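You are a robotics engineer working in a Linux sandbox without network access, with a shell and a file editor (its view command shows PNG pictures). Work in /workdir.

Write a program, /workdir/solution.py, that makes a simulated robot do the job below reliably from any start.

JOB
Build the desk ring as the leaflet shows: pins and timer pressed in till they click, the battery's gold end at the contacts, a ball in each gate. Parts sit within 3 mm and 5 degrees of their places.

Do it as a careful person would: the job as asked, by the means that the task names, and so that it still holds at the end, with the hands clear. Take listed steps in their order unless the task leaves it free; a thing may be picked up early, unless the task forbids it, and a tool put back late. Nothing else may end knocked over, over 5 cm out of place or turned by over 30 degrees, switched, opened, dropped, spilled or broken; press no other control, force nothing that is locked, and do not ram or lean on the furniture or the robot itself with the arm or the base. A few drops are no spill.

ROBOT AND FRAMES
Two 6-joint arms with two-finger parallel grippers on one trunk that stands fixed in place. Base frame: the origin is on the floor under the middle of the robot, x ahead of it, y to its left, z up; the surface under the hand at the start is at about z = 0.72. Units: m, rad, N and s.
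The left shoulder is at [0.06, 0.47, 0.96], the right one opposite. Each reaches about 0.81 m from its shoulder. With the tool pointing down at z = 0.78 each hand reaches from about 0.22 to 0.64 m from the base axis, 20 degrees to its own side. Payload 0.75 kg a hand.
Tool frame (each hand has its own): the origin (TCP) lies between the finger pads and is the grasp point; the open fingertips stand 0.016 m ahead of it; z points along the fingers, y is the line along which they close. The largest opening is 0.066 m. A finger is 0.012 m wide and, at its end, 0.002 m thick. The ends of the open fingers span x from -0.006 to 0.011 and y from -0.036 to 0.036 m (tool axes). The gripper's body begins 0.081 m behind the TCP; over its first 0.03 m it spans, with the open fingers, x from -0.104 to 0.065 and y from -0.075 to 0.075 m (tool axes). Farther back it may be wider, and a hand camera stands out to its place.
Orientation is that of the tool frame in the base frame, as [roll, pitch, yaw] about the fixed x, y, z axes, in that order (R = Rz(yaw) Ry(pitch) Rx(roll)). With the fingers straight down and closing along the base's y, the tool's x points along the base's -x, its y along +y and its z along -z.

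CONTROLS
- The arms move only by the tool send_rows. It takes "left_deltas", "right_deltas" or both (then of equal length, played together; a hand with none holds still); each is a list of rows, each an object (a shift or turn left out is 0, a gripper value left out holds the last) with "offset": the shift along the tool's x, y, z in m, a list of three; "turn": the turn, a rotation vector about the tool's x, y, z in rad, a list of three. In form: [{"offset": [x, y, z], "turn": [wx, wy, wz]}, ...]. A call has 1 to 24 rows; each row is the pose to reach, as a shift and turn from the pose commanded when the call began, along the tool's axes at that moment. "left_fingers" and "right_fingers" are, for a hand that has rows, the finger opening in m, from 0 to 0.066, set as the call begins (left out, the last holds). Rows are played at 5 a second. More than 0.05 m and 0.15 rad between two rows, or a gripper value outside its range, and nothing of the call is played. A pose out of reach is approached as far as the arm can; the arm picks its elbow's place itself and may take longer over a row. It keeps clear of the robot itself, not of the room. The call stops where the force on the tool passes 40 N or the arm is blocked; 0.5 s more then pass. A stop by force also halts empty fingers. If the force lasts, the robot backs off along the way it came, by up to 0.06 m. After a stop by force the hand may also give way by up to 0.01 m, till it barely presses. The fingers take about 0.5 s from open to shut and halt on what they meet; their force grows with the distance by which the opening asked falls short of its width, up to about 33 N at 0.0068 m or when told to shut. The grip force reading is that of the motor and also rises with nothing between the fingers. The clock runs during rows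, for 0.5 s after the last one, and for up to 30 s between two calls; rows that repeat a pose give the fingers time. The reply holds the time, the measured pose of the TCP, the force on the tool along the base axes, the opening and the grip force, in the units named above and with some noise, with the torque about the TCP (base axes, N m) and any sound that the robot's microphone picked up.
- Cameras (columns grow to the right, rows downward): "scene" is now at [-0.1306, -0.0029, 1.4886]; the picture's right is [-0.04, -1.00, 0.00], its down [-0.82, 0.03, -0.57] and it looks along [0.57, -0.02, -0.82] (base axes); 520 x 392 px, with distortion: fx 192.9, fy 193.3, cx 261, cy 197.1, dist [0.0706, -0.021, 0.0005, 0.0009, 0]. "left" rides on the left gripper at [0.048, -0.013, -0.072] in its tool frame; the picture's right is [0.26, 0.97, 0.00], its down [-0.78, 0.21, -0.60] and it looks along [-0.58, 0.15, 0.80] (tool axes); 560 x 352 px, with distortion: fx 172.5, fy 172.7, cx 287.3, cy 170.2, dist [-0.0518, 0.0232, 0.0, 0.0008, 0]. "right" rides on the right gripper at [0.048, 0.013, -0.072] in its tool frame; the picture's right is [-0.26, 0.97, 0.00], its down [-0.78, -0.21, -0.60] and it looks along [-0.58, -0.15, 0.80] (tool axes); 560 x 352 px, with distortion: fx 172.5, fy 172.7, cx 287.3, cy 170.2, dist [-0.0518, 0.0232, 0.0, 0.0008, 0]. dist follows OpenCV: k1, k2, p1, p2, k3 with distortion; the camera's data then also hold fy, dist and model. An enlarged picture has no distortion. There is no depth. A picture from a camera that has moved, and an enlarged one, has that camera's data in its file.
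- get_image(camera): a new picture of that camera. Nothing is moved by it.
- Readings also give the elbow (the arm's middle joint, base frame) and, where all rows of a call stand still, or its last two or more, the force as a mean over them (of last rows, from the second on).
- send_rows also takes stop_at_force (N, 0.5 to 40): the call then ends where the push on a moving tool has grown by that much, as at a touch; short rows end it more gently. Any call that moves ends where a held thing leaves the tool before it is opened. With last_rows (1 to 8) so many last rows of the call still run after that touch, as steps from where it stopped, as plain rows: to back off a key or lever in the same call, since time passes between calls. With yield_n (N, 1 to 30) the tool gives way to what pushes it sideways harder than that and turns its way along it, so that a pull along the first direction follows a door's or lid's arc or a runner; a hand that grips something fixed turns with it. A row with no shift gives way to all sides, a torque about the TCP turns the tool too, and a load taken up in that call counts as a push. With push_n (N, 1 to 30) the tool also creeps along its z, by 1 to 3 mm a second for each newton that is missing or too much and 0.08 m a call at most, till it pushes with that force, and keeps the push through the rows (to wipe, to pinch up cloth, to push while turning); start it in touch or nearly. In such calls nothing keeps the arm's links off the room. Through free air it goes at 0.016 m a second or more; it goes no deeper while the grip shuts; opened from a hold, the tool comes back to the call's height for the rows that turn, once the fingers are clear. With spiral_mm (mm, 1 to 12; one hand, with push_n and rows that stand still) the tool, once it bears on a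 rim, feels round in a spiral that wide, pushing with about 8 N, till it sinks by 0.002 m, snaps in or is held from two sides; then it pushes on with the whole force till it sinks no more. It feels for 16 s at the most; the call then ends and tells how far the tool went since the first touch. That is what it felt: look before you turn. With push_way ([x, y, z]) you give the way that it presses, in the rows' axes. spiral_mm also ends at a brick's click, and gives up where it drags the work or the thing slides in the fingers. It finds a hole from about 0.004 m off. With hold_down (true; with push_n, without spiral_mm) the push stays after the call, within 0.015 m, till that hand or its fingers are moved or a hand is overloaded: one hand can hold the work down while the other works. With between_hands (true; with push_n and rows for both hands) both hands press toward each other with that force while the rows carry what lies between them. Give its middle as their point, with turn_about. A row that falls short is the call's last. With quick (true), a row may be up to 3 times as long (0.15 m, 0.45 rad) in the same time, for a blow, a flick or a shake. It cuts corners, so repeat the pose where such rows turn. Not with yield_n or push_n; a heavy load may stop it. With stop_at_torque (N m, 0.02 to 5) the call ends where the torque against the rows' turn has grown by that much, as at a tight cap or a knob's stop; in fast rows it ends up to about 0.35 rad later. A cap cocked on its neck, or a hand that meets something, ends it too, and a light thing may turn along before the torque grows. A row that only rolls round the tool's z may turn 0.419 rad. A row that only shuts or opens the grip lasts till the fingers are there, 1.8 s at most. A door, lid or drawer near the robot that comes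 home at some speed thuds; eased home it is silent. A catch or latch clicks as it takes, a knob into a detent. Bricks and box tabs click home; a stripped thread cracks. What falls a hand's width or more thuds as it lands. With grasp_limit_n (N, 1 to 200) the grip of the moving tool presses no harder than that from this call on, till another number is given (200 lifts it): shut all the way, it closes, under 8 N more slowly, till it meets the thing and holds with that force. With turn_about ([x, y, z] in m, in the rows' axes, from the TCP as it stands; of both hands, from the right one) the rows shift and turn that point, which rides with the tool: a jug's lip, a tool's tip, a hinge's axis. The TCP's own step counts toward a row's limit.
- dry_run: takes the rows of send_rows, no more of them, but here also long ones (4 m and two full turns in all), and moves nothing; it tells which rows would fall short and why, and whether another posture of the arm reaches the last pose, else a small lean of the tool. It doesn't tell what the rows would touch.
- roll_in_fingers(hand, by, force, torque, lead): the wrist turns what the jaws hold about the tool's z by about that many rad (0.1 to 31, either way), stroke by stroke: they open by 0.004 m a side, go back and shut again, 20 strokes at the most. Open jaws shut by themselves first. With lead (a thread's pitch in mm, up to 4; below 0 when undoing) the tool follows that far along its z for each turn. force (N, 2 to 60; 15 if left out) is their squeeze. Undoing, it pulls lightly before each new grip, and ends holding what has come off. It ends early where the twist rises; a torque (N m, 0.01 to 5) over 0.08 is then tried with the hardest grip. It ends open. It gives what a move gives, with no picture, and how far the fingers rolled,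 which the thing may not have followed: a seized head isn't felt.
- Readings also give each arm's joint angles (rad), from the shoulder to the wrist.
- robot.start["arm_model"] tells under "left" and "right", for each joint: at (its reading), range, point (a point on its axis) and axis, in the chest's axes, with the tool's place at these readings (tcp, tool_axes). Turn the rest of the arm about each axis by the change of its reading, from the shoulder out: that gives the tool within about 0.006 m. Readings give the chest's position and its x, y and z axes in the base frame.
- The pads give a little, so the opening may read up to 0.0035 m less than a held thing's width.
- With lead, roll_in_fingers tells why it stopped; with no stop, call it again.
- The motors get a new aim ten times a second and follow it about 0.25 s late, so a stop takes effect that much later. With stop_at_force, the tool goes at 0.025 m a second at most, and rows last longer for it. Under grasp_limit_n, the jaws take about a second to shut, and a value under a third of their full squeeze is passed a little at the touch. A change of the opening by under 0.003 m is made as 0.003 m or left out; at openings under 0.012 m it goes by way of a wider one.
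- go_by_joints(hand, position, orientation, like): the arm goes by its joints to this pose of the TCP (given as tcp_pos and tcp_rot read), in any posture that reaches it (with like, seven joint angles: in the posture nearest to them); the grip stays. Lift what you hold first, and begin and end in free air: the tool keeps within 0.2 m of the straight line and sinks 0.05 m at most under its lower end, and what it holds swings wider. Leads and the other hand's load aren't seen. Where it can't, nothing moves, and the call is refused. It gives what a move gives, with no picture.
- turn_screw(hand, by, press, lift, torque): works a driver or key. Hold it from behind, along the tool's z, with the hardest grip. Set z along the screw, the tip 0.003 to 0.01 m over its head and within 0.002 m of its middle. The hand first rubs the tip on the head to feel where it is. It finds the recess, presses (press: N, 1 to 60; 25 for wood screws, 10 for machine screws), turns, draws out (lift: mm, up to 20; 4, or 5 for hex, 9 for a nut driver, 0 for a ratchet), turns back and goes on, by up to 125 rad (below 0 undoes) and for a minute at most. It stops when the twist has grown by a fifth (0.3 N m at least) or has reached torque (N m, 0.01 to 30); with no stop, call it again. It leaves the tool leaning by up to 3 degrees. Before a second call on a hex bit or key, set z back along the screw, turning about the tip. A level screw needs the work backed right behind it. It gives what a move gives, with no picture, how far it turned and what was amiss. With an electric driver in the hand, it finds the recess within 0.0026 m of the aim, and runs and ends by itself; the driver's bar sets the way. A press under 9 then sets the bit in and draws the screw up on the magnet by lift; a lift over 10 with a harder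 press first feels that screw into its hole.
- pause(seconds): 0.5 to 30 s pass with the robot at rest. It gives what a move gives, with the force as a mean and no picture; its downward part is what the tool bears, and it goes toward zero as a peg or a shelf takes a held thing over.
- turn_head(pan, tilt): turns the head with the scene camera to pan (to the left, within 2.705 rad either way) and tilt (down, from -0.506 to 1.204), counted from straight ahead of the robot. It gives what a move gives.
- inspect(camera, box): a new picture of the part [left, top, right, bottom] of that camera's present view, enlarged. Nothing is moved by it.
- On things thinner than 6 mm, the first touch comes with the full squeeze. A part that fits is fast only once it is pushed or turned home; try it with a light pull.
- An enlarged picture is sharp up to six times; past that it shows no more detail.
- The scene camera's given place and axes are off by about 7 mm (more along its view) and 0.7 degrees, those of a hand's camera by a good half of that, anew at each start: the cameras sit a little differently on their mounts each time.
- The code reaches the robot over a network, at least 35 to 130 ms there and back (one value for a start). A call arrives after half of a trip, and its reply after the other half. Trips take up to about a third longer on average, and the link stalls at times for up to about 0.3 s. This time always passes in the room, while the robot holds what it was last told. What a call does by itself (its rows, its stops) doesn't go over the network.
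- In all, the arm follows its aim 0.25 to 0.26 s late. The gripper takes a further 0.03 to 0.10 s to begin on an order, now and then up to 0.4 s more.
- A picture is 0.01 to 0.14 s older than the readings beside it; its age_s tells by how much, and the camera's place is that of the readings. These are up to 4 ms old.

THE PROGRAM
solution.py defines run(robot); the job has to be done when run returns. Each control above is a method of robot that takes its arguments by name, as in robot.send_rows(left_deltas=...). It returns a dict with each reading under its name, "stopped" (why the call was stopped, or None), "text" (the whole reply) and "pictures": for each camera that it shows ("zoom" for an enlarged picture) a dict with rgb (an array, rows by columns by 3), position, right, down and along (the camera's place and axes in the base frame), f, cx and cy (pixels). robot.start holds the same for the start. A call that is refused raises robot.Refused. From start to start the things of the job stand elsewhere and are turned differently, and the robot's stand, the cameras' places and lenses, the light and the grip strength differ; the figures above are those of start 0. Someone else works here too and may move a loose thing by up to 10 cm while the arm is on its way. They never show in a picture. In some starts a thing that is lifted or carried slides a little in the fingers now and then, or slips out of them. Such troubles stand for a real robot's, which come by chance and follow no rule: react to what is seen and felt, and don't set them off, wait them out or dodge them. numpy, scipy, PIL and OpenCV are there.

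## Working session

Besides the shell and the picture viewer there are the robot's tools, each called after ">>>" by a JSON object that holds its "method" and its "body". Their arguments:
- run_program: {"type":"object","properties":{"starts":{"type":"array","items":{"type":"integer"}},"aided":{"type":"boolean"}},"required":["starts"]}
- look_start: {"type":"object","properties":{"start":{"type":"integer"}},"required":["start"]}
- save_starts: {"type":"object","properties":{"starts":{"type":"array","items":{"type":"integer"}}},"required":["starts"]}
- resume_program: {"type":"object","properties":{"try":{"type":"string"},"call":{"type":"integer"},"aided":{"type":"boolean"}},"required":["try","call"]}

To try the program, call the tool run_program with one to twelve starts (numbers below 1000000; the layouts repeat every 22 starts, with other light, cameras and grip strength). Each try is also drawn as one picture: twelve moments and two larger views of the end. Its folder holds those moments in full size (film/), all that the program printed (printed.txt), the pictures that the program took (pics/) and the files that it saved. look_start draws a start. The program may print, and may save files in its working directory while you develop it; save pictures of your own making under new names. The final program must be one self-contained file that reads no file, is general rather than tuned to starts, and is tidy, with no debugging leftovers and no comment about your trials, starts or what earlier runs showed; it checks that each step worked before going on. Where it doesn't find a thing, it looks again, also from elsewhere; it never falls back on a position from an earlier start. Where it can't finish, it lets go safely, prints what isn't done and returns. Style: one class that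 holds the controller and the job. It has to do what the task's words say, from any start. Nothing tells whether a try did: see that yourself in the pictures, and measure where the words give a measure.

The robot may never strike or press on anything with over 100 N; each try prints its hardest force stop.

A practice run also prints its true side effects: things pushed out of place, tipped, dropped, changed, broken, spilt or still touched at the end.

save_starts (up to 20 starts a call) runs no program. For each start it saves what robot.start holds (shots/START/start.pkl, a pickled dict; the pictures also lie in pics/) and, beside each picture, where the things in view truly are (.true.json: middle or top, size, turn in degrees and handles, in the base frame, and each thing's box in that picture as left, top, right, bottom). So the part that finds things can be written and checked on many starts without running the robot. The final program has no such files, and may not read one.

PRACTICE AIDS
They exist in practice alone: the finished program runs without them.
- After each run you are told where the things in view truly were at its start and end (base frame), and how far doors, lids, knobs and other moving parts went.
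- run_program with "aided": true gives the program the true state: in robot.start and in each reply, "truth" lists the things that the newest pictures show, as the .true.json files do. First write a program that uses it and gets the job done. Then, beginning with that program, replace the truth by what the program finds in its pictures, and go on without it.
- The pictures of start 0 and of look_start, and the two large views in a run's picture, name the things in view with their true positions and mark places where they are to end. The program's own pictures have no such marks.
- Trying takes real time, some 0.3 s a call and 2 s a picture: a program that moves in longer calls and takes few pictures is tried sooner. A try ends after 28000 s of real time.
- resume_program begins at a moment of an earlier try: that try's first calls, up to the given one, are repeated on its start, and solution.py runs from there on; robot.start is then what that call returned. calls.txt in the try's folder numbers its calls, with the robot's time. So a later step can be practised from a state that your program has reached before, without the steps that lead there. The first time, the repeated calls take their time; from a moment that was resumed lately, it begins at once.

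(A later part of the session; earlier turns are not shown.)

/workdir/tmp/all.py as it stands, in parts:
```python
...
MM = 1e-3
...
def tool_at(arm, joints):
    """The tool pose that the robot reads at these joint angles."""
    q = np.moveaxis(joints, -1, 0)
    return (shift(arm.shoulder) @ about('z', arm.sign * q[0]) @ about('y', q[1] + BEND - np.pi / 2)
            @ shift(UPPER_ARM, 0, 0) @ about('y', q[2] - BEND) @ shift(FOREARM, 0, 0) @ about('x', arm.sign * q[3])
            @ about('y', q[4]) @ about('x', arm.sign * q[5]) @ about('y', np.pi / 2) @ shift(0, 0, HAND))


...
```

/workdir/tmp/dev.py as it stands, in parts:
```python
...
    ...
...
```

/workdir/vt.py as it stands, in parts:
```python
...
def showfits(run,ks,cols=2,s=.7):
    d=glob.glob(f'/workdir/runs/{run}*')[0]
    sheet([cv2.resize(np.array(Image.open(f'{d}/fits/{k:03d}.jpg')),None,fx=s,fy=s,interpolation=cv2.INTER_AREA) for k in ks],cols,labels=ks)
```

```bash
cd /workdir; cat src/i_job.py
```

```text
    # ------------------------------------------------------------ what stands where

    def things(self, *without):
        return [thing for thing in (self.board, self.tray, self.leaflet, *self.parts)
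                if thing.pose is not None and not any(thing is other for other in without)]

    def ground(self, *without):
        return ground_of(self.table, self.things(*without))

    def loose(self, kind):
        return [part for part in self.parts if part.kind is kind and part.seat is None]

    def open_seats(self, kind):
        taken = [part.seat for part in self.parts if part.kind is kind]
        return [number for number in range(len(kind.seats)) if number not in taken]

    def missing(self, kind):
        return len(self.open_seats(kind)) - len(self.loose(kind))

    def fixture_under(self, pose):
        for fixture in (self.board, self.tray):
            if (np.abs(apply(inverse(fixture.pose), pose[:3, 3])[:2]) < fixture.kind.shape.corners[:, :2].max(0)).all():
                return fixture
        return None

    def set_fixture(self, fixture, pose):
        """Note where the board or the tray stands now; what is on it goes along."""
        pose = levelled(pose, fixture.pose[2, 3])
        for part in self.things(self.board, self.tray, self.leaflet):
            if self.fixture_under(part.pose) is fixture:
                part.pose = pose @ inverse(fixture.pose) @ part.pose
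        fixture.pose = pose

    def update_assembly(self):
        """The board and the parts that are home on it, as one shape."""
        solids = list(self.board.kind.solids)
        for part in self.parts:
            if part.home:
                seat = part.kind.seats[part.seat]
                solids += [moved(solid, frame(seat[:3, :3], seat[:3, 3] / MM)) for solid in part.kind.solids]
        self.assembly = make_shape(solids, 2.5)

    def mosaic(self, camera, pose):
        """An overhead view of the table, from enlarged pictures of a camera."""
        wide = make_view(self.robot.start['pictures'][camera], pose)
        points = lattice(0.37, 0.68, 0, step=0.02) + (0.58, 0, TABLE)
        at = pixels_of(wide, points[in_picture(wide, points)])
        size = wide.size * max(wide.focal[0] * SURVEY_SCALE / (pose[2, 3] - TABLE) / 1.3, 1 / 6)
        views = []
        for cell in np.unique((at - at.min(0)) // (0.93 * size), axis=0):
            corner = np.clip(at.min(0) + (0.93 * cell - 0.035) * size, 0, wide.size - size)
            picture = self.call('inspect', camera=camera, box=[round(v) for v in np.r_[corner, corner + size]])['pictures']['zoom']
            views.append(make_view(picture, pose))
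        return overhead(views, np.array([0.2, -0.68]), np.array([0.95, 0.68]))

    def survey(self):
        """Look the table over with the head's camera: keep what is still there, and find the rest."""
        for arm in self.arms:
            self.park(arm)
        self.call('turn_head', pan=0.0, tilt=0.8)
        pose = told_pose(self.call('get_image', camera='scene')['pictures']['scene'])
        view = self.mosaic('scene', pose if self.head_error is None else self.head_error @ pose)
        if self.head_error is None:
            self.get_bearings(view)
        for fixture, shape in ((self.board, self.assembly), (self.tray, self.tray.kind.shape)):
            kind = Record(**{**vars(fixture.kind), 'shape': shape})
            if not still_there(view, kind, fixture.pose, 0.8):
                pose = find_fixture(view, kind, view.shown)
                if pose is not None:
                    self.set_fixture(fixture, pose)
        self.parts = [part for part in self.parts if part.pose is None
                      or still_there(*behind([view], self.things(part)), part.kind, part.pose, 0.55 if part.home else 0.85)]
        self.find_missing(view)
        self.update_assembly()

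    def get_bearings(self, view):
        """Find the fixtures and the table's edge; the level board tells how the head's camera is off."""
        pose = find_fixture(view, self.board.kind, view.shown, rise=0.015, lean=0.012)
        if pose is None:
            raise RuntimeError('the board is not in sight')
        pose = fit([view], self.board.kind.shape, pose, (0.01, 0.01, 0.012, 0.012, 0.012, 0.1), (2, 1.5, 1, 1)).pose
        self.board.pose = levelled(pose, BOARD_TOP)
        error = self.board.pose @ inverse(pose)
        view.pose = error @ view.pose
        self.edge = near_edge(view, self.board.pose)
        self.tray.pose = find_fixture(view, self.tray.kind, on_table(view, self.edge))
        if self.tray.pose is None:
            raise RuntimeError('the tray is not in sight')
        self.leaflet.pose = find_leaflet(view, self.leaflet.kind, self.board.pose)
        self.head_error, self.table = error, table_map(self.edge, *self.board.pose[1, 3] + np.array([-0.2, 0.2]))

    def find_missing(self, view):
        """Look in an overhead view for the parts whose places aren't known, the plainest kinds first."""
        free = on_table(view, self.edge)
        for thing in self.things():
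            shape = thing.kind.shape
            bare = (shape.colours == thing.kind.colour) & (thing is self.board or thing is self.tray)
            free &= ~cover(view, apply(thing.pose, shape.triangles[~bare]), 6 if thing is self.leaflet else 2)
        heights = ground_of(np.full(MAP_SIZE, TABLE, np.float32), [self.board, self.tray])[0]
        for kind in sorted(self.kinds, key=lambda kind: PLAINEST_FIRST.index(kind.colour)):
            for found in find_parts(view, kind, self.missing(kind), self.things(), free, heights) if self.missing(kind) else ():
                self.parts.append(Record(kind=kind, pose=found.pose, seat=None, home=False))
                free &= ~cover(view, apply(found.pose, kind.shape.triangles))
        for thing in self.things():
            aside = thing.pose[1, 3] + np.array([-0.03, 0.03])
            self.table = np.maximum(self.table, table_map(self.edge, *np.sort(np.r_[aside, self.board.pose[1, 3]])[::2]))

    def scan(self, arm):
        """Look for missing parts from another side, with a hand's camera."""
        self.travel(arm, pointing((0.42, -0.22 * arm.sign, 0.98), 0.3 * arm.sign, 0.5), fingers=0.066)
        view = self.mosaic(arm.name, self.grip(arm) @ arm.camera)
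        view.shown &= ~cover(view, apply(self.grip(arm), make_shape(finger_pair(66, 2), 100).triangles))
        self.find_missing(view)

    # ------------------------------------------------------------ close looks

    def measure_fixture(self, fixture, views):
        """Fit the board or the tray in close views; gives its pose as this hand sees it."""
        shape = self.assembly if fixture is self.board else fixture.kind.shape
        views = behind(views, [thing for thing in self.things(fixture) if thing.seat is None or not thing.home])
        found = refind(views[::-1], shape, fixture.pose, 0.012, 0.08, 0.005)
        if found.quality < 0.45:
            raise RuntimeError(f'the {fixture.kind.name} is not where it was')
        self.set_fixture(fixture, found.pose)
        return found.pose

    def measure_part(self, arm, part, reach=0.012):
        """Fit a part that lies under the hand; gives the views."""
        shape = part.kind.shape
        views = [self.look(arm, apply(part.pose, shape.middle), shape.radius + reach), self.look(arm)]
        found = refind(behind(views[:1], self.things(part)), shape, part.pose, reach, 0.25)
        if found.quality < 0.45 or found.count < 25:
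            self.parts = [other for other in self.parts if other is not part]
            raise RuntimeError(f'a {part.kind.name} is not where it was')
        part.pose = found.pose
        return views

    def measure_neighbours(self, part, views):
        for thing in self.things(part, self.board, self.leaflet):
            near = np.linalg.norm(apply(thing.pose, thing.kind.footing) - part.pose[:3, 3], axis=1).min()
            if thing.seat is None and near < part.kind.shape.radius + 0.04:
                found = refind(behind(views[::-1], self.things(thing)), thing.kind.shape, thing.pose, 0.008, 0.1)
                if found.quality > 0.55 and found.count > 40:
                    thing.pose = displaced(thing.pose, difference(found.pose, thing.pose) * (1, 1, 0, 0, 0, 1))

    def measure_hold(self, arm, around):
        """Fit the part in the fingers, in views that also show what lies round a point; gives the views."""
        part, grip = arm.holding, self.grip(arm)
        middle = apply(grip @ inverse(arm.hold), part.kind.shape.middle)
        radius = part.kind.shape.radius + 0.008 + 0.3 * np.linalg.norm(around - middle)
        views = [self.look(arm, 0.7 * middle + 0.3 * around, radius), self.look(arm)]
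        found = refind(views[:1], part.kind.shape, grip @ inverse(arm.hold), 0.008, 0.4, axes=grip[:3, (2, 0, 1)])
        arm.sure = found.quality > 0.45
        if arm.sure:
            arm.hold = inverse(found.pose) @ grip
        return behind(views, [Record(kind=part.kind, pose=grip @ inverse(arm.hold))])

    # ------------------------------------------------------------ taking and putting

    def settle(self, arm, *goals, **options):
        """Come down along a line; if the arm rests off its end, allow for that and come down to it anew."""
        self.line(arm, *goals, **options)
        above = drawn_back(goals[-1], 0.006)
        for _ in range(2):
            miss = np.linalg.norm((goals[-1] - self.grip(arm))[:3, 3])
            if miss > 0.007:
                raise RuntimeError(f'something is in the way of the {arm.name} hand')
            if miss < MM:
                break
            goal = joints_for(arm, goals[-1])
            arm.trim += (goal - self.joints(arm)) * (np.abs(goal - joints_for(arm, above)) > 0.002)
            self.line(arm, above, goals[-1], step=0.003)

    def close_on(self, arm, grip, width, opening):
        self.settle(arm, drawn_back(grip, 0.035), drawn_back(grip, 0.004), grip, step=0.01, fingers=opening)
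        self.set_fingers(arm, 0)
        if not -0.005 < self.opening(arm) - width < 0.005:
            self.let_go(arm, opening)
            raise RuntimeError('the fingers did not close on what they were to take')

    def let_go(self, arm, opening):
        arm.holding = None
        self.set_fingers(arm, opening)
        self.line(arm, drawn_back(self.grip(arm), 0.01), drawn_back(self.grip(arm), HOVER))

    def take(self, leg):
        """Take a part as planned. False if, seen from close by, it can't be taken that way."""
        arm, part = leg.arm, leg.part
        self.travel(arm, drawn_back(part.pose @ leg.turn @ leg.hold, HOVER), fingers=min(leg.opening + 0.02, 0.066))
        self.measure_neighbours(part, self.measure_part(arm, part))
        grip = part.pose @ leg.turn @ leg.hold
        (cost,), (opening,) = rate_grips(arm, grip[None], leg.width[None], self.ground(part))
        if cost > leg.cost + 3:
            return False
        self.close_on(arm, grip, leg.width, opening)
        arm.holding, arm.hold, arm.sure, part.pose = part, leg.hold, True, None
        self.line(arm, shift(0, 0, 0.02) @ grip, shift(0, 0, HOVER) @ grip)
        return True

    def rate_turns(self, arm, pose, ground):
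        """For each turn in which the held part can be put to a pose: the cost, and how wide the fingers may open."""
        turns = arm.holding.kind.turns
        return rate_grips(arm, pose @ turns @ arm.hold, np.full(len(turns), self.opening(arm) + MM), ground)

    def best_turn(self, arm, pose):
        costs, openings = self.rate_turns(arm, pose, self.ground())
        if costs.min() == np.inf:
            raise RuntimeError(f'the {arm.holding.kind.name} is held in a way that does not suit its place')
        return arm.holding.kind.turns[costs.argmin()], openings[costs.argmin()]

    def put(self, arm, pose):
        """Put the held part down at a pose, which may be a seat or a hole in the tray."""
        part, kind, fixture = arm.holding, arm.holding.kind, self.fixture_under(pose)
        seat = self.seat_at(kind, shift(0, 0, -kind.release) @ pose)
        way, opening = self.best_turn(arm, pose)
        self.travel(arm, shift(0, 0, HOVER) @ pose @ way @ arm.hold)
        if self.opening(arm) < 0.006:
            raise RuntimeError(f'the {kind.name} has slipped out')
        views = self.measure_hold(arm, pose[:3, 3])
        goal = pose
        if fixture:
            place = inverse(fixture.pose) @ pose
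            goal, pose = self.measure_fixture(fixture, views) @ place, fixture.pose @ place
        if seat is not None and not arm.sure:
            raise RuntimeError(f'the {kind.name} is not held as it was taken')
        if seat is None and not (kind.name == 'pin' and pose[2, 2] > 0.9):
            self.line(arm, shift(0, 0, 0.012) @ goal @ way @ arm.hold, goal @ way @ arm.hold, step=0.01, push=-1.5 * UP)
        else:
            self.insert(arm, goal @ shift(0, 0, -kind.release * (seat is not None)), way)
        self.let_go(arm, opening)
        part.pose = pose if seat is None else self.board.pose @ kind.seats[seat]
        self.check_put(arm, part)

    def insert(self, arm, seat, way):
        """Lead the held part into a seat; if it comes to bear on the rim, feel for the way in."""
        kind = arm.holding.kind
        *entry, goal = [seat @ shift(point) @ way @ arm.hold for point in (*kind.entry, kind.release * UP)]
        self.settle(arm, *entry, step=0.01)
        self.line(arm, goal, step=0.003, push=None if kind.release else -5 * UP)
        if self.grip(arm)[2, 3] > goal[2, 3] + 2 * MM:
            self.send(arm, [arm.aim] * 2, push_n=10, spiral_mm=4, push_way=(-self.grip(arm)[2, :3]).tolist())

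    def seat_at(self, kind, pose, above=0.0):
        """The open seat on which a part in this pose sits, or over which it stands by no more than this."""
        for number in self.open_seats(kind):
            off = inverse(self.board.pose @ kind.seats[number]) @ pose
            middle = apply(off, kind.shape.middle) - kind.shape.middle
            middle[2] -= np.clip(middle[2], 0, above)
            angle = np.arccos(((np.einsum('ij,kij->k', off[:3, :3], kind.turns[:, :3, :3]).max() - 1) / 2).clip(-1, 1))
            if np.linalg.norm(middle) < 2 * MM and angle < {'ball': np.inf, 'pin': 0.25}.get(kind.name, 3.5 * DEG):
                return number
        return None

    def check_put(self, arm, part):
        """See where a part has come to lie, and whether that is a seat."""
        views = self.measure_part(arm, part, 0.01)
        if self.fixture_under(part.pose) is self.board:
            seen = part.pose
            board = self.measure_fixture(self.board, views)
            part.pose = self.board.pose @ inverse(board) @ seen
            part.seat = self.seat_at(part.kind, part.pose, 0.01 * (part.kind.name in PRESSED))
            if part.seat is not None and part.kind.name not in PRESSED:
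                self.mark_home(part)

    def mark_home(self, part):
        part.home, part.pose = True, self.board.pose @ part.kind.seats[part.seat]
        self.update_assembly()

    def carry(self, parts, goals):
        """Carry one of these parts one leg on the way to one of the goals."""
        kind, under_way = parts[0].kind, [part for part in parts if part is self.last or self.fixture_under(part.pose) is self.board]
        parts = under_way or parts
        ground = self.ground(*under_way)
        leg = next_leg(self.arms, parts, [self.ground(part) for part in parts], goals,
                       lambda: self.stops(parts, ground), ground)
        if leg is None:
            raise RuntimeError(f'no hand can get a {kind.name} to its place')
        if self.take(leg):
            self.last = leg.part
            self.put(leg.arm, leg.to)

    def stops(self, parts, ground):
        """Where such parts can be set down on their way."""
        kind = parts[0].kind
        if kind.name != 'pin':
            upright = all(part.pose[2, 2] > 0.7 for part in parts)
            return resting_places(self.arms, kind, kind.rests[:1] if upright else kind.rests, ground)
        holes = [self.tray.pose @ shift(x * MM, y * MM, 2.7 * MM) for x, y in TRAY_PINS]
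        return ([hole for hole in holes if ground[0][cells(hole[:3, 3])] < TRAY_TOP + 5 * MM] + self.goals(kind)
                + resting_places(self.arms, kind, kind.rests[1:2], ground))

    def goals(self, kind):
        return [shift(0, 0, kind.release) @ self.board.pose @ kind.seats[number] for number in self.open_seats(kind)]

    def press(self, part):
        """Push a pin or the timer home with shut fingers, till it clicks."""
        top = apply(part.pose, (0, 0, part.kind.shape.corners[:, 2].max()))
        tips = np.array([pointing(top, bearing, lean) @ shift(0, 0, -0.0155)
                         for bearing in np.arange(24) * np.pi / 12 for lean in np.arange(-4, 7) * 0.12])
        ground = self.ground(part)
        costs = np.array([rate_grips(arm, shift(0, 0, -0.004) @ tips, np.full(len(tips), -0.005), ground)[0] for arm in self.arms])
        if costs.min() == np.inf:
            raise RuntimeError(f'no hand can press the {part.kind.name}')
        number, best = np.unravel_index(costs.argmin(), costs.shape)
        arm, before = self.arms[number], apply(part.pose, part.kind.shape.middle)
        self.travel(arm, shift(0, 0, 0.04) @ tips[best], fingers=0.04)
        self.measure_part(arm, part, 0.008)
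        tip = shift(apply(part.pose, part.kind.shape.middle) - before) @ tips[best]
        self.settle(arm, shift(0, 0, 0.02) @ tip, shift(0, 0, 0.004) @ tip, step=0.005, fingers=0)
        self.heard = ''
        for force in (10, 20, 30):
            self.line(arm, tip, push=-force * UP)
            if 'click' in self.heard:
                break
        self.line(arm, shift(0, 0, 0.04) @ tip)
        if 'click' not in self.heard:
            raise RuntimeError(f'the {part.kind.name} did not click')
        self.mark_home(part)

    # ------------------------------------------------------------ the board

    def in_the_way(self, goal):
        """The things that the board would meet, or that lie on it, as it slides to a pose."""
        way = difference(goal, self.board.pose)
        passed = [inverse(displaced(self.board.pose, way * share)) for share in (0.25, 0.5, 0.75, 1)]
        return [thing for thing in self.things(self.board) if thing.seat is None
                and min(np.abs(apply(back @ thing.pose, thing.kind.footing)[:, :2]).max(1).min() for back in passed) < 0.128]

    def clear_away(self, part, board_pose):
        """Put a part down somewhere else than on the board, or between it and another pose of it."""
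        boards = [Record(kind=self.board.kind, pose=shift(0, 0, 4 * MM) @ pose) for pose in (self.board.pose, board_pose)]
        ground = ground_of(self.table, self.things(part) + boards)
        rests = sorted(part.kind.rests, key=lambda rest: -rest[2, :3] @ part.pose[2, :3])[:1]
        self.carry([part], resting_places(self.arms, part.kind, rests, ground))

    def slide_board(self, ahead):
        """One step toward having the board square to the table, with its middle this far ahead."""
        square = np.round(heading(self.board.pose) / (np.pi / 2)) * np.pi / 2
        goals = [shift(ahead, self.board.pose[1, 3] + aside, BOARD_TOP) @ about('z', yaw)
                 for aside in (0, -0.015, 0.015, -0.03, 0.03) for yaw in (square, heading(self.board.pose))]
        goal = min(goals, key=lambda goal: sum(9 if thing.kind.grips is None else 1 for thing in self.in_the_way(goal)))
        for thing in self.in_the_way(goal):
            if thing.kind.grips is not None:
                return self.clear_away(thing, goal)
        here = grip_table(self.arms, self.board.kind, [self.board.pose], self.ground())
        there = grip_table(self.arms, self.board.kind, [goal], ground_of(self.table, []))
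        costs = (here.costs + there.costs)[0]
        if costs.min() == np.inf:
            raise RuntimeError('no hand can move the board')
        a, g = np.unravel_index(costs.argmin(), costs.shape)
        arm, hold, opening = self.arms[a], self.board.kind.grips.poses[g], here.openings[0, a, g]
        self.travel(arm, shift(0, 0, HOVER) @ self.board.pose @ hold, fingers=0.066)
        start = self.measure_fixture(self.board, [self.look(arm)])
        self.close_on(arm, start @ hold, self.board.kind.grips.widths[g], opening)
        hold = inverse(self.board.pose) @ self.grip(arm)
        self.line(arm, goal @ hold, step=0.008, push=3.5 * unit((goal - self.board.pose)[:3, 3]))
        self.set_fixture(self.board, self.grip(arm) @ inverse(hold))
        self.let_go(arm, opening)
        self.measure_fixture(self.board, [self.look(arm)])

    # ------------------------------------------------------------ the job

    def advance(self, kind):
        """Do the next thing that this step of the leaflet needs."""
        for arm in self.arms:
            if arm.holding:
                return self.dispose(arm, kind)
        ahead = self.board.pose[0, 3]
        near = np.clip(0.41, self.edge + 0.08, self.edge + 0.122)
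        strays = [part for part in self.parts if part.seat is None and part.kind is not kind
                  and self.fixture_under(part.pose) is self.board]
        unpressed = sorted((part for part in self.parts if part.seat is not None and not part.home), key=lambda part: -part.pose[0, 3])
        if not any(part.seat is not None for part in self.parts) and ahead > near + 0.015:
            self.slide_board(near)
        elif strays:
            self.clear_away(strays[0], self.board.pose)
        elif self.open_seats(kind):
            self.carry(self.loose(kind), self.goals(kind))
        elif unpressed[0].pose[0, 3] < self.edge + 0.008:
            self.slide_board(self.edge + 0.122)
        else:
            self.press(unpressed[0])

    def undone(self):
        return [kind for kind in self.kinds if sum(part.kind is kind and part.home for part in self.parts) < len(kind.seats)]

    def dispose(self, arm, kind):
        """Go on with a part that is still in a hand: to its seat if it is held well for that, else to a free place."""
        part, ground = arm.holding, self.ground()
        if self.opening(arm) < 0.006:
            arm.holding, self.parts = None, [other for other in self.parts if other is not part]
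            raise RuntimeError(f'a {part.kind.name} has slipped out')
        goals = self.goals(kind) if part.kind is kind and arm.sure and self.troubles % 3 else []
        for poses in (goals, resting_places(self.arms, part.kind, part.kind.rests[:1 + (part.kind.name == 'pin')][-1:], ground)):
            costs = [self.rate_turns(arm, pose, ground)[0].min() for pose in poses]
            if min(costs, default=np.inf) < np.inf:
                return self.put(arm, poses[np.argmin(costs)])
        raise RuntimeError(f'there is no place to put the {part.kind.name} down')

    def build(self):
        lost = True
        while self.troubles < 6:
            try:
                if lost:
                    self.survey()
                    lost = False
                for arm in self.arms:
                    if not arm.calibrated:
                        self.calibrate_camera(arm)
                        self.calibrate_arm(arm)
                if not self.undone():
                    return
                self.advance(self.undone()[0])
                lost = not self.undone()
            except RuntimeError as trouble:
                self.troubles, lost = self.troubles + 1, True
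                self.trouble(trouble)
```

```bash
cd /workdir; cat tmp/dev.py; cat tmp/ed.py; cat vt.py
```

```text
# dev wrapper: logs calls, fits and poses
import glob,pickle,time,sys,os,traceback,resource,functools
os.environ['OMP_NUM_THREADS']='1'
_src=''.join(open(f).read() for f in sorted(glob.glob('/workdir/src/[a-y]_*.py')))
open('all.py','w').write(_src); exec(compile(_src,os.path.abspath('all.py'),'exec'))
cv2.setNumThreads(1)
np.set_printoptions(precision=1,suppress=True,linewidth=200)
LOG=open('log.txt','w'); JOB=[None]; NF=[0]
def log(*a): print(f'[{JOB[0].ncall} {time.process_time():.0f}s]',*a,file=LOG,flush=True)
def d6(a,b,mid=np.zeros(3)):
    e=difference(a@shift(mid),b@shift(mid)); return f'{e[:3]*1e3}{e[3:]/DEG}'
def snap(views,shape,pose,tag):
    v=views[0]; im=np.clip(255*(v.rgb/255.)**(1/1.3),0,255).astype(np.uint8); im=cv2.resize(im,None,fx=2,fy=2,interpolation=cv2.INTER_CUBIC)
    ch=outline(v,shape,pose,500)[0]
    if len(ch):
        for p in (pixels_of(v,apply(pose,shape.points[ch]))+.5)*2-.5: cv2.circle(im,(int(p[0]*16),int(p[1]*16)),16,(0,255,255),-1,cv2.LINE_AA,4)
    os.makedirs('fits',exist_ok=True); cv2.imwrite(f'fits/{tag}.jpg',im[...,::-1],[1,80])
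_refind=refind
def refind(views,shape,guess,*a,**k):
    f=_refind(views,shape,guess,*a,**k); j=JOB[0]; NF[0]+=1
    name=next((q.name for q in j.kinds+[j.tray.kind] if q.shape is shape),'board'); who=sys._getframe(1).f_code.co_name[8:]
    log(f'  fit#{NF[0]} {who} {name} q{f.quality:.2f} n{f.count}',d6(f.pose,guess,shape.middle))
    if who!='neighbours':
        snap(views,shape,f.pose,f'{NF[0]:03d}')
        if os.environ.get('KEEP') or f.quality<.7: pickle.dump(dict(views=[{x:y for x,y in vars(v).items() if x not in('tone','maps','hiding')} for v in views],hiding=[(s.triangles.astype(np.float32),s.middle,s.radius,p) for s,p in views[0].hiding],name=name,guess=guess,a=a,k=k,pose=f.pose,home=[(p.kind.name,p.seat) for p in j.parts if p.home]),open(f'fits/{NF[0]:03d}.pkl','wb'))
    return f
_next=next_leg
def next_leg(*a):
    l=_next(*a)
    if l:
        G=l.part.pose@l.turn@l.hold
        log(f'LEG {l.part.kind.name} {l.arm.name} cost {l.cost:.1f} from {l.part.pose[:3,3]*1e3} tilt {np.arccos(-G[2,2].clip(-1,1))/DEG:.0f} w {l.width*1e3:.1f} hold {l.hold[:3,3]*1e3} to {l.to[:3,3]*1e3}')
    return l
class Dev(DeskRing):
    ncall=0
    def __init__(s,robot): JOB[0]=s; super().__init__(robot)
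    def call(s,control,**k):
        r=super().call(control,**k); s.ncall+=1
        extra=[l for l in r['text'].split('\n') if not l.startswith(('time','left_','right_','chest','head pan','left joints','right joints'))]
        if r.get('stopped') or extra and control not in('inspect','get_image'): log('  !!',control,r.get('stopped'),' / '.join(extra)[:400])
        return r
    def line(s,arm,*g,**k):
        super().line(arm,*g,**k); log('  line',sys._getframe(1).f_code.co_name,d6(s.grip(arm),g[-1]),'F',np.array(s.reply[arm.name+'_contact_force']),f'w{s.opening(arm)*1e3:.1f}',k.get('push',''))
    def travel(s,arm,g,**k):
        super().travel(arm,g,**k); log('  travel',arm.name,g[:3,3]*1e3,d6(s.grip(arm),g))
    def calibrate_camera(s,arm): q=super().calibrate_camera(arm); log('cam',arm.name,round(q,2)); return q
    def calibrate_arm(s,arm): super().calibrate_arm(arm); log('arm',arm.name,arm.error*1e3)
    def survey(s):
        super().survey(); log('SURVEY edge',round(s.edge,3),'board',s.board.pose[:2,3]*1e3,round(heading(s.board.pose)/DEG),'missing',[k.name for k in s.kinds if s.missing(k)],[(p.kind.name[:4],*np.round(p.pose[:3,3]*1e3).astype(int).tolist()) for p in s.parts if not p.home and p.pose is not None])
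    def trouble(s,t): log('TROUBLE',t); print(s.ncall,t)
    def advance(s,kind):
        s.dump(); super().advance(kind)
    def check_put(s,arm,part):
        old=s.mark_home; s.mark_home=lambda p:(s.report(p),old(p))
        try: super().check_put(arm,part)
        finally: del s.mark_home
        if not part.home: s.report(part)
    def report(s,p):
        S=min((s.board.pose@x@t for x in p.kind.seats for t in p.kind.turns[:24]),key=lambda X:np.linalg.norm(difference(X,p.pose)*[1,1,1,.01,.01,.01]))
        log('PUT',p.kind.name,'seat',p.seat,d6(p.pose,S,p.kind.shape.middle))
    def dump(s):
        os.makedirs('state',exist_ok=True)
        pickle.dump(dict(arms=[{k:v for k,v in vars(a).items() if k!='holding'} for a in s.arms],fix=[t.pose for t in(s.board,s.tray,s.leaflet)],parts=[{**vars(p),'kind':p.kind.name} for p in s.parts],head=s.head_error,edge=s.edge,ys=np.flatnonzero(s.table[700]>=np.float32(TABLE))[[0,-1]]*MM+MAP_CORNER[1],last=[p is s.last for p in s.parts],pics={k:{**v,'rgb':v['rgb']*0} for k,v in s.robot.start['pictures'].items()} if not os.path.exists('state/pics.pkl') else None),open(f'state/{s.ncall}.pkl','wb'))
        if not os.path.exists('state/pics.pkl'): os.system(f'cp state/{s.ncall}.pkl state/pics.pkl')
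    def load(s,run,n):
        D=pickle.load(open(f'/workdir/runs/{run}/state/{n}.pkl','rb')); K={k.name:k for k in s.kinds}
        for a,d in zip(s.arms,D['arms']): vars(a).update(d)
        for t,X in zip((s.board,s.tray,s.leaflet),D['fix']): t.pose=X
        s.parts=[Record(**{**p,'kind':K[p['kind']]}) for p in D['parts']]; s.head_error,s.edge=D['head'],D['edge']; s.table=table_map(s.edge,*D['ys'])
        s.last=next((p for p,l in zip(s.parts,D['last']) if l),None); s.update_assembly(); s.ncall=n
        s.robot.start['pictures']=pickle.load(open(f'/workdir/runs/{run}/state/pics.pkl','rb'))['pics']
def guarded(f):
    try: f()
    except Exception: log(traceback.format_exc()); print(traceback.format_exc()[-600:])
    j=JOB[0]; print('calls',j.ncall,'cpu',round(time.process_time()),'MB',resource.getrusage(0).ru_maxrss//1024,'undone',[k.name for k in j.undone()])
def rep(f,*pairs):
    f=f if '/' in f else [g for g in __import__('glob').glob('/workdir/src/*.py') if g.split('/')[-1].startswith(f)][0]
    s=open(f).read()
    for a,b in zip(pairs[::2],pairs[1::2]):
        assert s.count(a)==1,(s.count(a),a)
        s=s.replace(a,b)
    open(f,'w').write(s)
def setdef(f,name,text):
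    "replace a function or method (up to the next def/section at the same or lower indent)"
    import re
    f=[g for g in __import__('glob').glob('/workdir/src/*.py') if g.split('/')[-1].startswith(f)][0]
    s=open(f).read(); m=re.search(r'^( *)def '+name+r'\(',s,re.M); ind=len(m.group(1))
    lines=s[m.start():].split('\n'); n=1
    while n<len(lines) and (not lines[n].strip() or len(lines[n])-len(lines[n].lstrip())>ind): n+=1
    while not lines[n-1].strip(): n-=1
    rest='\n'.join(lines[n:])
    s=s[:m.start()]+(text.strip('\n')+'\n'+rest if text.strip() else rest.lstrip('\n'))
    open(f,'w').write(s)
"dev tools: load sources, pictures; overlay; fit model parameters"
import glob, json, os, sys, pickle
from PIL import Image
_src=''.join(open(_f).read() for _f in sorted(glob.glob('/workdir/src/[a-y]_*.py')))
open('/workdir/tmp/all.py','w').write(_src); exec(compile(_src,'/workdir/tmp/all.py','exec'))
np.set_printoptions(precision=4,suppress=True,linewidth=170)
def loadpic(f):
    p=json.load(open(f[:-4]+'.json')); p['rgb']=np.array(Image.open(f).convert('RGB')); return p
def overlay(view,items,scale=2,crop=None,gain=1.0):
    im=np.clip(255*(view.rgb/255.)**(1/gain),0,255).astype(np.uint8)
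    im=cv2.resize(im,None,fx=scale,fy=scale,interpolation=cv2.INTER_CUBIC)
    pts=[]
    for k,(shape,pose) in enumerate(items):
        ch,con=outline(view,shape,pose,1500)
        if len(ch)==0: continue
        px=(pixels_of(view,apply(pose,shape.points[ch]))+.5)*scale-.5; pts.append(px)
        for p in px: cv2.circle(im,(int(p[0]*16),int(p[1]*16)),12,[(0,255,255),(255,0,255),(255,255,0),(0,0,255)][k%4],-1,cv2.LINE_AA,4)
    if crop and pts:
        c=(pts[0].min(0)+pts[0].max(0))/2; H,W=im.shape[:2]
        x=int(np.clip(c[0]-crop[0]/2,0,max(0,W-crop[0]))); y=int(np.clip(c[1]-crop[1]/2,0,max(0,H-crop[1])))
        im=im[y:y+crop[1],x:x+crop[0]]
    return im
def sheet(ims,cols,out='/workdir/tmp/m.png',labels=None):
    h=max(i.shape[0] for i in ims); w=max(i.shape[1] for i in ims)
    M=np.zeros((h*((len(ims)+cols-1)//cols),w*cols,3),np.uint8)
    for k,i in enumerate(ims):
        i=np.ascontiguousarray(i)
        if labels: cv2.putText(i,str(labels[k]),(3,14),0,0.45,(255,0,0),1,cv2.LINE_AA)
        M[k//cols*h:k//cols*h+i.shape[0],k%cols*w:k%cols*w+i.shape[1]]=i
    Image.fromarray(M).save(out)
def fitparams(build,P,free,views,poses,widths=(4,3,2,1.5,1,1),spacing=1.0,sig=3.0,psd=None):
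    P=dict(P); P0=dict(P); poses=list(poses); pri=list(poses); n=len(free)
    for width in widths:
        S=make_shape(build(P),spacing)
        dC=[]
        for k in free:
            Q=dict(P); Q[k]+=0.01; dC.append((np.vstack([s[0] for s in build(Q)])*MM-S.corners)/0.01)
        N=n+6*len(views); H=np.eye(N)*1e-3; g=np.zeros(N); rs=[]
        H[:n,:n]=np.eye(n)/sig**2; g[:n]=[(P0[k]-P[k])/sig**2 for k in free]
        for j,(v,X) in enumerate(zip(views,poses)):
            if psd is not None:
                i=slice(n+6*j,n+6*j+6); W=np.diag(1/np.array(psd)**2); H[i,i]+=W; g[i]+=W@difference(pri[j],X)
            ch=outline(v,S,X,1500)[0]; pts=apply(X,S.points[ch])
            at,ac=project_edges(v,S,X,ch); off,w=match_edges(v,at,ac,width)
            sl=np.stack([np.einsum('ij,ij->i',pixels_of(v,pts+1e-5*a)-at,ac) for a in np.eye(3)],1)/1e-5
            J=np.zeros((len(ch),N)); J[:,n+6*j:n+6*j+6]=np.c_[sl,np.cross(pts-X[:3,3],sl)]
            e=S.edges[ch]; a=e[:,0].astype(int); b=e[:,1].astype(int); t=e[:,2:3]
            for k in range(n): J[:,k]=np.einsum('ij,ij->i',(dC[k][a]*(1-t)+dC[k][b]*t)@X[:3,:3].T,sl)
            tr=w/(1+(off/(.7*width))**2)**2/(0.5*width)**2
            H+=J.T@(J*tr[:,None]); g+=J.T@(tr*off); rs.append(round(float((np.minimum(w*2,1)*np.exp(-.5*(off/.9)**2)).mean()),2))
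        d=np.linalg.solve(H,g)
        for k in range(n): P[free[k]]+=d[k]
        poses=[displaced(X,d[n+6*j:n+6*j+6]) for j,X in enumerate(poses)]
    sd=np.sqrt(np.diag(np.linalg.inv(H)))
    print(rs,' '.join(f"{k}={P[k]:.2f}({sd[i]:.2f})" for i,k in enumerate(free)))
    return P,poses
def toolpose(r,h): return frame(Rotation.from_euler('xyz',r[h+'_tcp_rot']).as_matrix(),r[h+'_tcp_pos'])
def plot(series,title='',size=(400,260),line=False):
    im=np.full((size[1],size[0],3),255,np.uint8)
    X=np.concatenate([np.asarray(s[0],float) for s in series]); Y=np.concatenate([np.asarray(s[1],float) for s in series])
    lo=np.array([X.min(),Y.min()]); sp=np.maximum(np.array([X.max(),Y.max()])-lo,1e-9)
    px=lambda x,y:(int(40+(x-lo[0])/sp[0]*(size[0]-50)),int(size[1]-20-(y-lo[1])/sp[1]*(size[1]-35)))
    for k in(0,1):
        st=10**np.floor(np.log10(sp[k]/3)); st*=[1,2,5][int(sp[k]/st>8)+int(sp[k]/st>16)]
        for t in np.arange(np.ceil(lo[k]/st),(lo[k]+sp[k])/st)*st:
            a,b=(px(t,lo[1]),px(t,lo[1]+sp[1])) if k==0 else (px(lo[0],t),px(lo[0]+sp[0],t))
            cv2.line(im,a,b,(220,220,220)); cv2.putText(im,f'{t:g}',(a[0]-8,a[1]+14) if k==0 else (0,a[1]+3),0,.33,(0,0,0),1,cv2.LINE_AA)
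    for (x,y),c in zip(series,itertools.cycle([(0,0,255),(255,0,0),(0,150,0),(200,0,200),(0,170,170),(200,130,0)])):
        P=[px(a,b) for a,b in zip(x,y)]
        for p in P: cv2.circle(im,p,2,c,-1)
        if line: cv2.polylines(im,[np.array(P)],False,c,1)
    cv2.putText(im,title,(45,11),0,.4,(0,0,0),1,cv2.LINE_AA)
    return im
def loadviews(f):
    V=pickle.load(open(f,'rb'))['views']
    for d in V:
        v=Record(**d['view'],hiding=[(make_shape(finger_pair(d['w'][h]/MM,1),100),d['grip'][h]) for h in d['grip']])
        v.tone=cv2.GaussianBlur(v.rgb.astype(np.float32),(0,0),.6); v.maps=None; d['v']=v
    return V
def gam(im,g=1.5): return np.clip(255*(im/255.)**(1/g),0,255).astype(np.uint8)
def loadfit(f):
    d=pickle.load(open(f,'rb')); vs=[]
    for v in d['views']:
        v=Record(**v,maps=None,hiding=[(Record(triangles=t.astype(float),middle=m,radius=r),p) for t,m,r,p in d['hiding']]); v.tone=cv2.GaussianBlur(v.rgb.astype(np.float32),(0,0),.6); vs.append(v)
    d['views']=vs; return d
def showfits(run,ks,cols=2,s=.7):
    d=glob.glob(f'/workdir/runs/{run}*')[0]
    sheet([cv2.resize(np.array(Image.open(f'{d}/fits/{k:03d}.jpg')),None,fx=s,fy=s,interpolation=cv2.INTER_AREA) for k in ks],cols,labels=ks)
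```

```bash
cd /workdir; cat > tmp/an18.py <<'EOF'
exec(open('/workdir/tmp/dev.py').read())
import glob
arm=Record(name='right',sign=1,shoulder=np.array([0.06,-0.47,0.96]),error=np.zeros(9))
rows=[]
for f in sorted(glob.glob('runs/018_*/R.pkl')):
    R=pickle.load(open(f,'rb'))
    for r in R:
        e=[]
        for k in (0,1):
            g,aim,q=r[k]
            e.append((tool_at(arm,q)[:3,3]-tool_at(arm,g)[:3,3])/MM)
        rows.append((f,r['v'],e[0],e[1],(r[0][2]-r[0][0])*1e3,(r[1][2]-r[1][0])*1e3,(r[1][0]-r[0][0])*1e3))
np.set_printoptions(precision=2,suppress=True,linewidth=200)
for a in range(3):
  for b in range(2):
    S=[x for x in rows if x[1]==(a,b)]
    e0=np.array([x[2] for x in S]);e1=np.array([x[3] for x in S])
    print(a,b,len(S),'e0 mean',e0.mean(0),'sd',e0.std(0),'| e1 mean',e1.mean(0),'sd',e1.std(0),'max xy',np.linalg.norm(e1[:,:2],axis=1).max().round(2),'| diff sd',(e1-e0).std(0), (e1-e0).mean(0))
for f in sorted(set(x[0] for x in rows)):
    S=[x for x in rows if x[0]==f]
    print(f,'j0',np.mean([x[4] for x in S],0),np.std([x[4] for x in S],0),'\n   j1',np.mean([x[5] for x in S],0),np.std([x[5] for x in S],0))
EOF
python tmp/an18.py
```

```text
0 0 36 e0 mean [ 0.22  0.35 -0.04] sd [0.73 0.88 1.04] | e1 mean [ 0.01  0.12 -0.41] sd [0.77 0.67 1.39] max xy 1.95 | diff sd [0.56 0.55 1.04] [-0.21 -0.23 -0.38]
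0 1 36 e0 mean [0.42 0.2  0.21] sd [0.69 0.96 0.83] | e1 mean [ 0.1   0.06 -0.33] sd [0.63 0.92 1.01] max xy 2.49 | diff sd [0.47 0.87 0.84] [-0.32 -0.14 -0.54]
1 0 36 e0 mean [ 0.36  0.23 -0.07] sd [0.87 0.6  1.12] | e1 mean [ 0.39  0.16 -0.02] sd [0.74 0.64 1.21] max xy 2.06 | diff sd [0.47 0.66 0.83] [ 0.03 -0.08  0.05]
1 1 36 e0 mean [0.36 0.21 0.16] sd [0.85 0.62 0.93] | e1 mean [0.32 0.18 0.05] sd [0.76 0.57 1.05] max xy 1.8 | diff sd [0.63 0.54 1.1 ] [-0.04 -0.03 -0.11]
2 0 36 e0 mean [ 0.09  0.26 -0.19] sd [0.71 0.73 1.03] | e1 mean [-0.08  0.06 -0.48] sd [0.73 0.76 1.36] max xy 2.3 | diff sd [0.55 0.73 0.92] [-0.17 -0.2  -0.29]
2 1 36 e0 mean [ 0.33  0.37 -0.06] sd [0.93 0.72 0.96] | e1 mean [ 0.22  0.32 -0.24] sd [0.77 0.72 1.09] max xy 2.1 | diff sd [0.75 0.6  0.78] [-0.12 -0.05 -0.18]
runs/018_start15/R.pkl j0 [ 0.69  1.24 -2.52 -1.45  1.91  1.85] [1.74 2.38 4.35 5.05 4.13 5.77] 
   j1 [ 0.7   1.82 -2.41 -1.42  1.42  1.65] [1.21 2.54 4.35 6.2  4.94 7.06]
runs/018_start27/R.pkl j0 [ 0.67 -0.04 -3.35 -0.34  2.81  0.83] [1.44 2.19 4.3  6.12 4.89 6.29] 
   j1 [ 0.78  0.37 -3.24 -1.01  2.95  1.83] [1.17 2.21 3.78 6.19 4.43 6.21]
runs/018_start37/R.pkl j0 [ 0.74  1.2  -2.23 -0.28  0.87  0.74] [1.98 1.73 3.55 5.24 3.91 5.25] 
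   j1 [ 0.5   0.94 -1.33  0.39  0.87 -0.27] [1.47 2.07 3.48 5.17 3.73 5.81]
runs/018_start49/R.pkl j0 [ 0.36  2.77 -5.56 -2.39  3.84  2.81] [2.1  3.09 4.71 4.13 4.02 4.74] 
   j1 [ 0.3   2.   -3.29 -1.74  2.22  2.02] [1.58 3.14 5.59 3.93 5.32 4.56]
runs/018_start5/R.pkl j0 [-0.22  0.96 -3.4   0.92  2.69 -1.4 ] [1.87 2.63 3.4  4.16 3.48 4.86] 
   j1 [-0.2   1.27 -2.41  1.04  2.25 -1.77] [1.37 3.39 4.29 5.23 4.65 5.93]
runs/018_start59/R.pkl j0 [ 0.02  0.55 -0.98 -0.48  1.04 -0.18] [1.37 3.43 6.39 3.75 5.05 4.86] 
   j1 [ 0.1  -0.03  0.59 -0.19  0.31 -0.09] [0.83 3.23 5.56 4.2  4.85 4.21]
```

```bash
cd /workdir; grep -h "pin" runs/017_start5/log.txt | cut -c1-150 | head -40; echo; grep -h "pin" runs/017_start15/log.txt | cut -c1-150 | head -20; echo;  grep -h "pin" runs/017_start0/log.txt | cut -c1-150 | head -20
```

```text
[13 39s] SURVEY edge 0.291 board [511.9 -68.9] -91 missing [] [('gree', 576, 373, 720), ('gree', 436, 389, 720), ('coil', 579, -267, 720), ('coil', 70
[243 67s] LEG pin right cost 4.3 from [ 422.2 -344.7  722.7] tilt 37 w 15.6 hold [-7.3  0.  38. ] to [509.9  56.1 732.1]
[250 67s]   fit#56 part pin q0.74 n55 [-3.6  1.4  1. ][-0.1  0.7  3.7]
[250 67s]   fit#58 neighbours pin q0.84 n32 [-3.8  0.4  0.3][0.2 0.1 0.1]
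[250 68s]   fit#59 neighbours pin q0.86 n64 [-4.7 -0.  -0.5][-0.   0.   0.4]
[259 68s]   fit#60 hold pin q0.70 n69 [ 3.3  2.1 -2.4][-2.3  1.1  0.1]
[267 68s]   fit#62 part pin q0.34 n43 [0.2 2.  0.1][-0.1 -0.1  0.3]
[267 68s] TROUBLE a pin is not where it was
[279 77s] SURVEY edge 0.291 board [410.6 -41.8] -92 missing ['pin'] [('batt', 435, 273, 738), ('time', 335, -377, 725), ('pin', 420, -249, 723), ('pin
[279 82s] LEG pin right cost 4.5 from [ 418.4 -392.7  722.7] tilt 37 w 15.6 hold [-7.3  0.  38. ] to [514.3  55.5 732.1]
[283 82s]   fit#63 part pin q0.77 n55 [-1.   0.9  0.8][-0.1  0.7  9.2]
[293 82s]   fit#65 hold pin q0.74 n70 [-0.1 -0.2  0.4][-1.4  1.7  0. ]
[305 95s] SURVEY edge 0.291 board [410.6 -41.8] -92 missing [] [('batt', 435, 273, 738), ('time', 335, -377, 725), ('ball', 325, -311, 728), ('ball', 
[308 95s]   fit#67 hold pin q0.65 n70 [-0.2  0.4 -0.1][-0.7 -0.2  0. ]
[317 96s]   fit#69 part pin q0.29 n55 [-0.8  2.8  0.2][-0.1  0.1 -0.9]
[317 96s] TROUBLE a pin is not where it was
[330 100s] SURVEY edge 0.291 board [406.4 -42.5] -91 missing [] [('batt', 435, 273, 738), ('time', 335, -377, 725), ('ball', 325, -311, 728), ('ball',
[330 105s] LEG pin right cost 4.4 from [ 511.4 -147.   722.7] tilt 38 w 15.6 hold [-7.3  0.  38. ] to [509.   56.  732.1]
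[333 105s]   fit#70 part pin q0.29 n42 [-6.4  5.4  0.1][-0.1  0.1 -1. ]
[333 105s] TROUBLE a pin is not where it was
[345 108s] SURVEY edge 0.291 board [406.4 -42.5] -91 missing [] [('batt', 435, 273, 738), ('time', 335, -377, 725), ('ball', 325, -311, 728), ('ball',
[345 113s] LEG pin right cost 4.4 from [ 511.4 -147.   722.7] tilt 38 w 15.6 hold [-7.3  0.  38. ] to [509.   56.  732.1]
[348 114s]   fit#71 part pin q0.32 n42 [-6.8  7.5  0.2][-0.  -0.  -0.2]
[348 114s] TROUBLE a pin is not where it was
[360 117s] SURVEY edge 0.291 board [406.4 -42.5] -91 missing [] [('batt', 435, 273, 738), ('time', 335, -377, 725), ('ball', 325, -311, 728), ('ball',
[360 122s] LEG pin right cost 4.4 from [ 511.4 -147.   722.7] tilt 38 w 15.6 hold [-7.3  0.  38. ] to [509.   56.  732.1]
[363 122s]   fit#72 part pin q0.37 n37 [-7.   8.   0.1][-0.1  0.  -0.7]
[363 122s] TROUBLE a pin is not where it was

[13 29s] SURVEY edge 0.244 board [454.6 -27.4] -88 missing [] [('gree', 441, 201, 720), ('gree', 552, 387, 720), ('coil', 656, -298, 720), ('coil', 54
[61 34s] SURVEY edge 0.244 board [454.8 -27.9] -87 missing [] [('gree', 441, 201, 720), ('gree', 552, 387, 720), ('coil', 656, -298, 720), ('coil', 54
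[252 59s] LEG pin right cost 2.9 from [ 360.  -319.3  722.7] tilt 30 w 15.6 hold [-6.   0.  38.9] to [466.7  70.3 732.1]
[259 59s]   fit#52 part pin q0.76 n47 [-1.8  0.4  0.3][-0.2  0.4  1.6]
[259 59s]   fit#54 neighbours pin q0.88 n33 [-1.7 -0.3  0.1][0.  0.1 0. ]
[259 59s]   fit#55 neighbours pin q0.87 n43 [-1.8  0.6 -0.3][ 0.  -0.   0.1]
[268 60s]   fit#56 hold pin q0.69 n62 [ 4.3  3.7 -2.8][-0.3 -0.1  0. ]
[277 60s]   fit#58 part pin q0.29 n50 [3.7 2.1 0.2][-0.2  0.1  0.6]
[277 60s] TROUBLE a pin is not where it was
[290 63s] SURVEY edge 0.244 board [364.9 -28.9] -91 missing [] [('batt', 357, 407, 720), ('time', 312, -509, 720), ('pin', 358, -271, 723), ('pin', 36
[290 64s] TROUBLE no hand can get a pin to its place
[301 66s] SURVEY edge 0.244 board [364.9 -28.9] -91 missing [] [('batt', 357, 407, 720), ('time', 312, -509, 720), ('pin', 358, -271, 723), ('pin', 36
[301 66s] TROUBLE no hand can get a pin to its place
[312 68s] SURVEY edge 0.244 board [364.9 -28.9] -91 missing [] [('batt', 357, 407, 720), ('time', 312, -509, 720), ('pin', 358, -271, 723), ('pin', 36
[312 68s] TROUBLE no hand can get a pin to its place
[323 70s] SURVEY edge 0.244 board [364.9 -28.9] -91 missing [] [('batt', 357, 407, 720), ('time', 312, -509, 720), ('pin', 358, -271, 723), ('pin', 36
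[323 70s] TROUBLE no hand can get a pin to its place

[13 30s] SURVEY edge 0.3 board [518.4 -59.4] -89 missing [] [('gree', 556, 361, 720), ('gree', 481, 169, 720), ('coil', 666, -326, 720), ('coil', 494,
[54 33s]   fit#6 neighbours pin q0.00 n0 [0. 0. 0.][0. 0. 0.]
[73 35s]   fit#12 neighbours pin q0.79 n100 [-1.6 -1.7 -0.4][ 0.  -0.   0.4]
[93 37s]   fit#19 neighbours pin q0.72 n122 [-0.9  1.4 -0.4][-0.   0.  -0.3]
```

```bash
cd /workdir; python -c "
from vt import *
showfits('017_start5',[56,60,62,63,65,69],cols=2,s=.6)"
```

```text
(no output)
```

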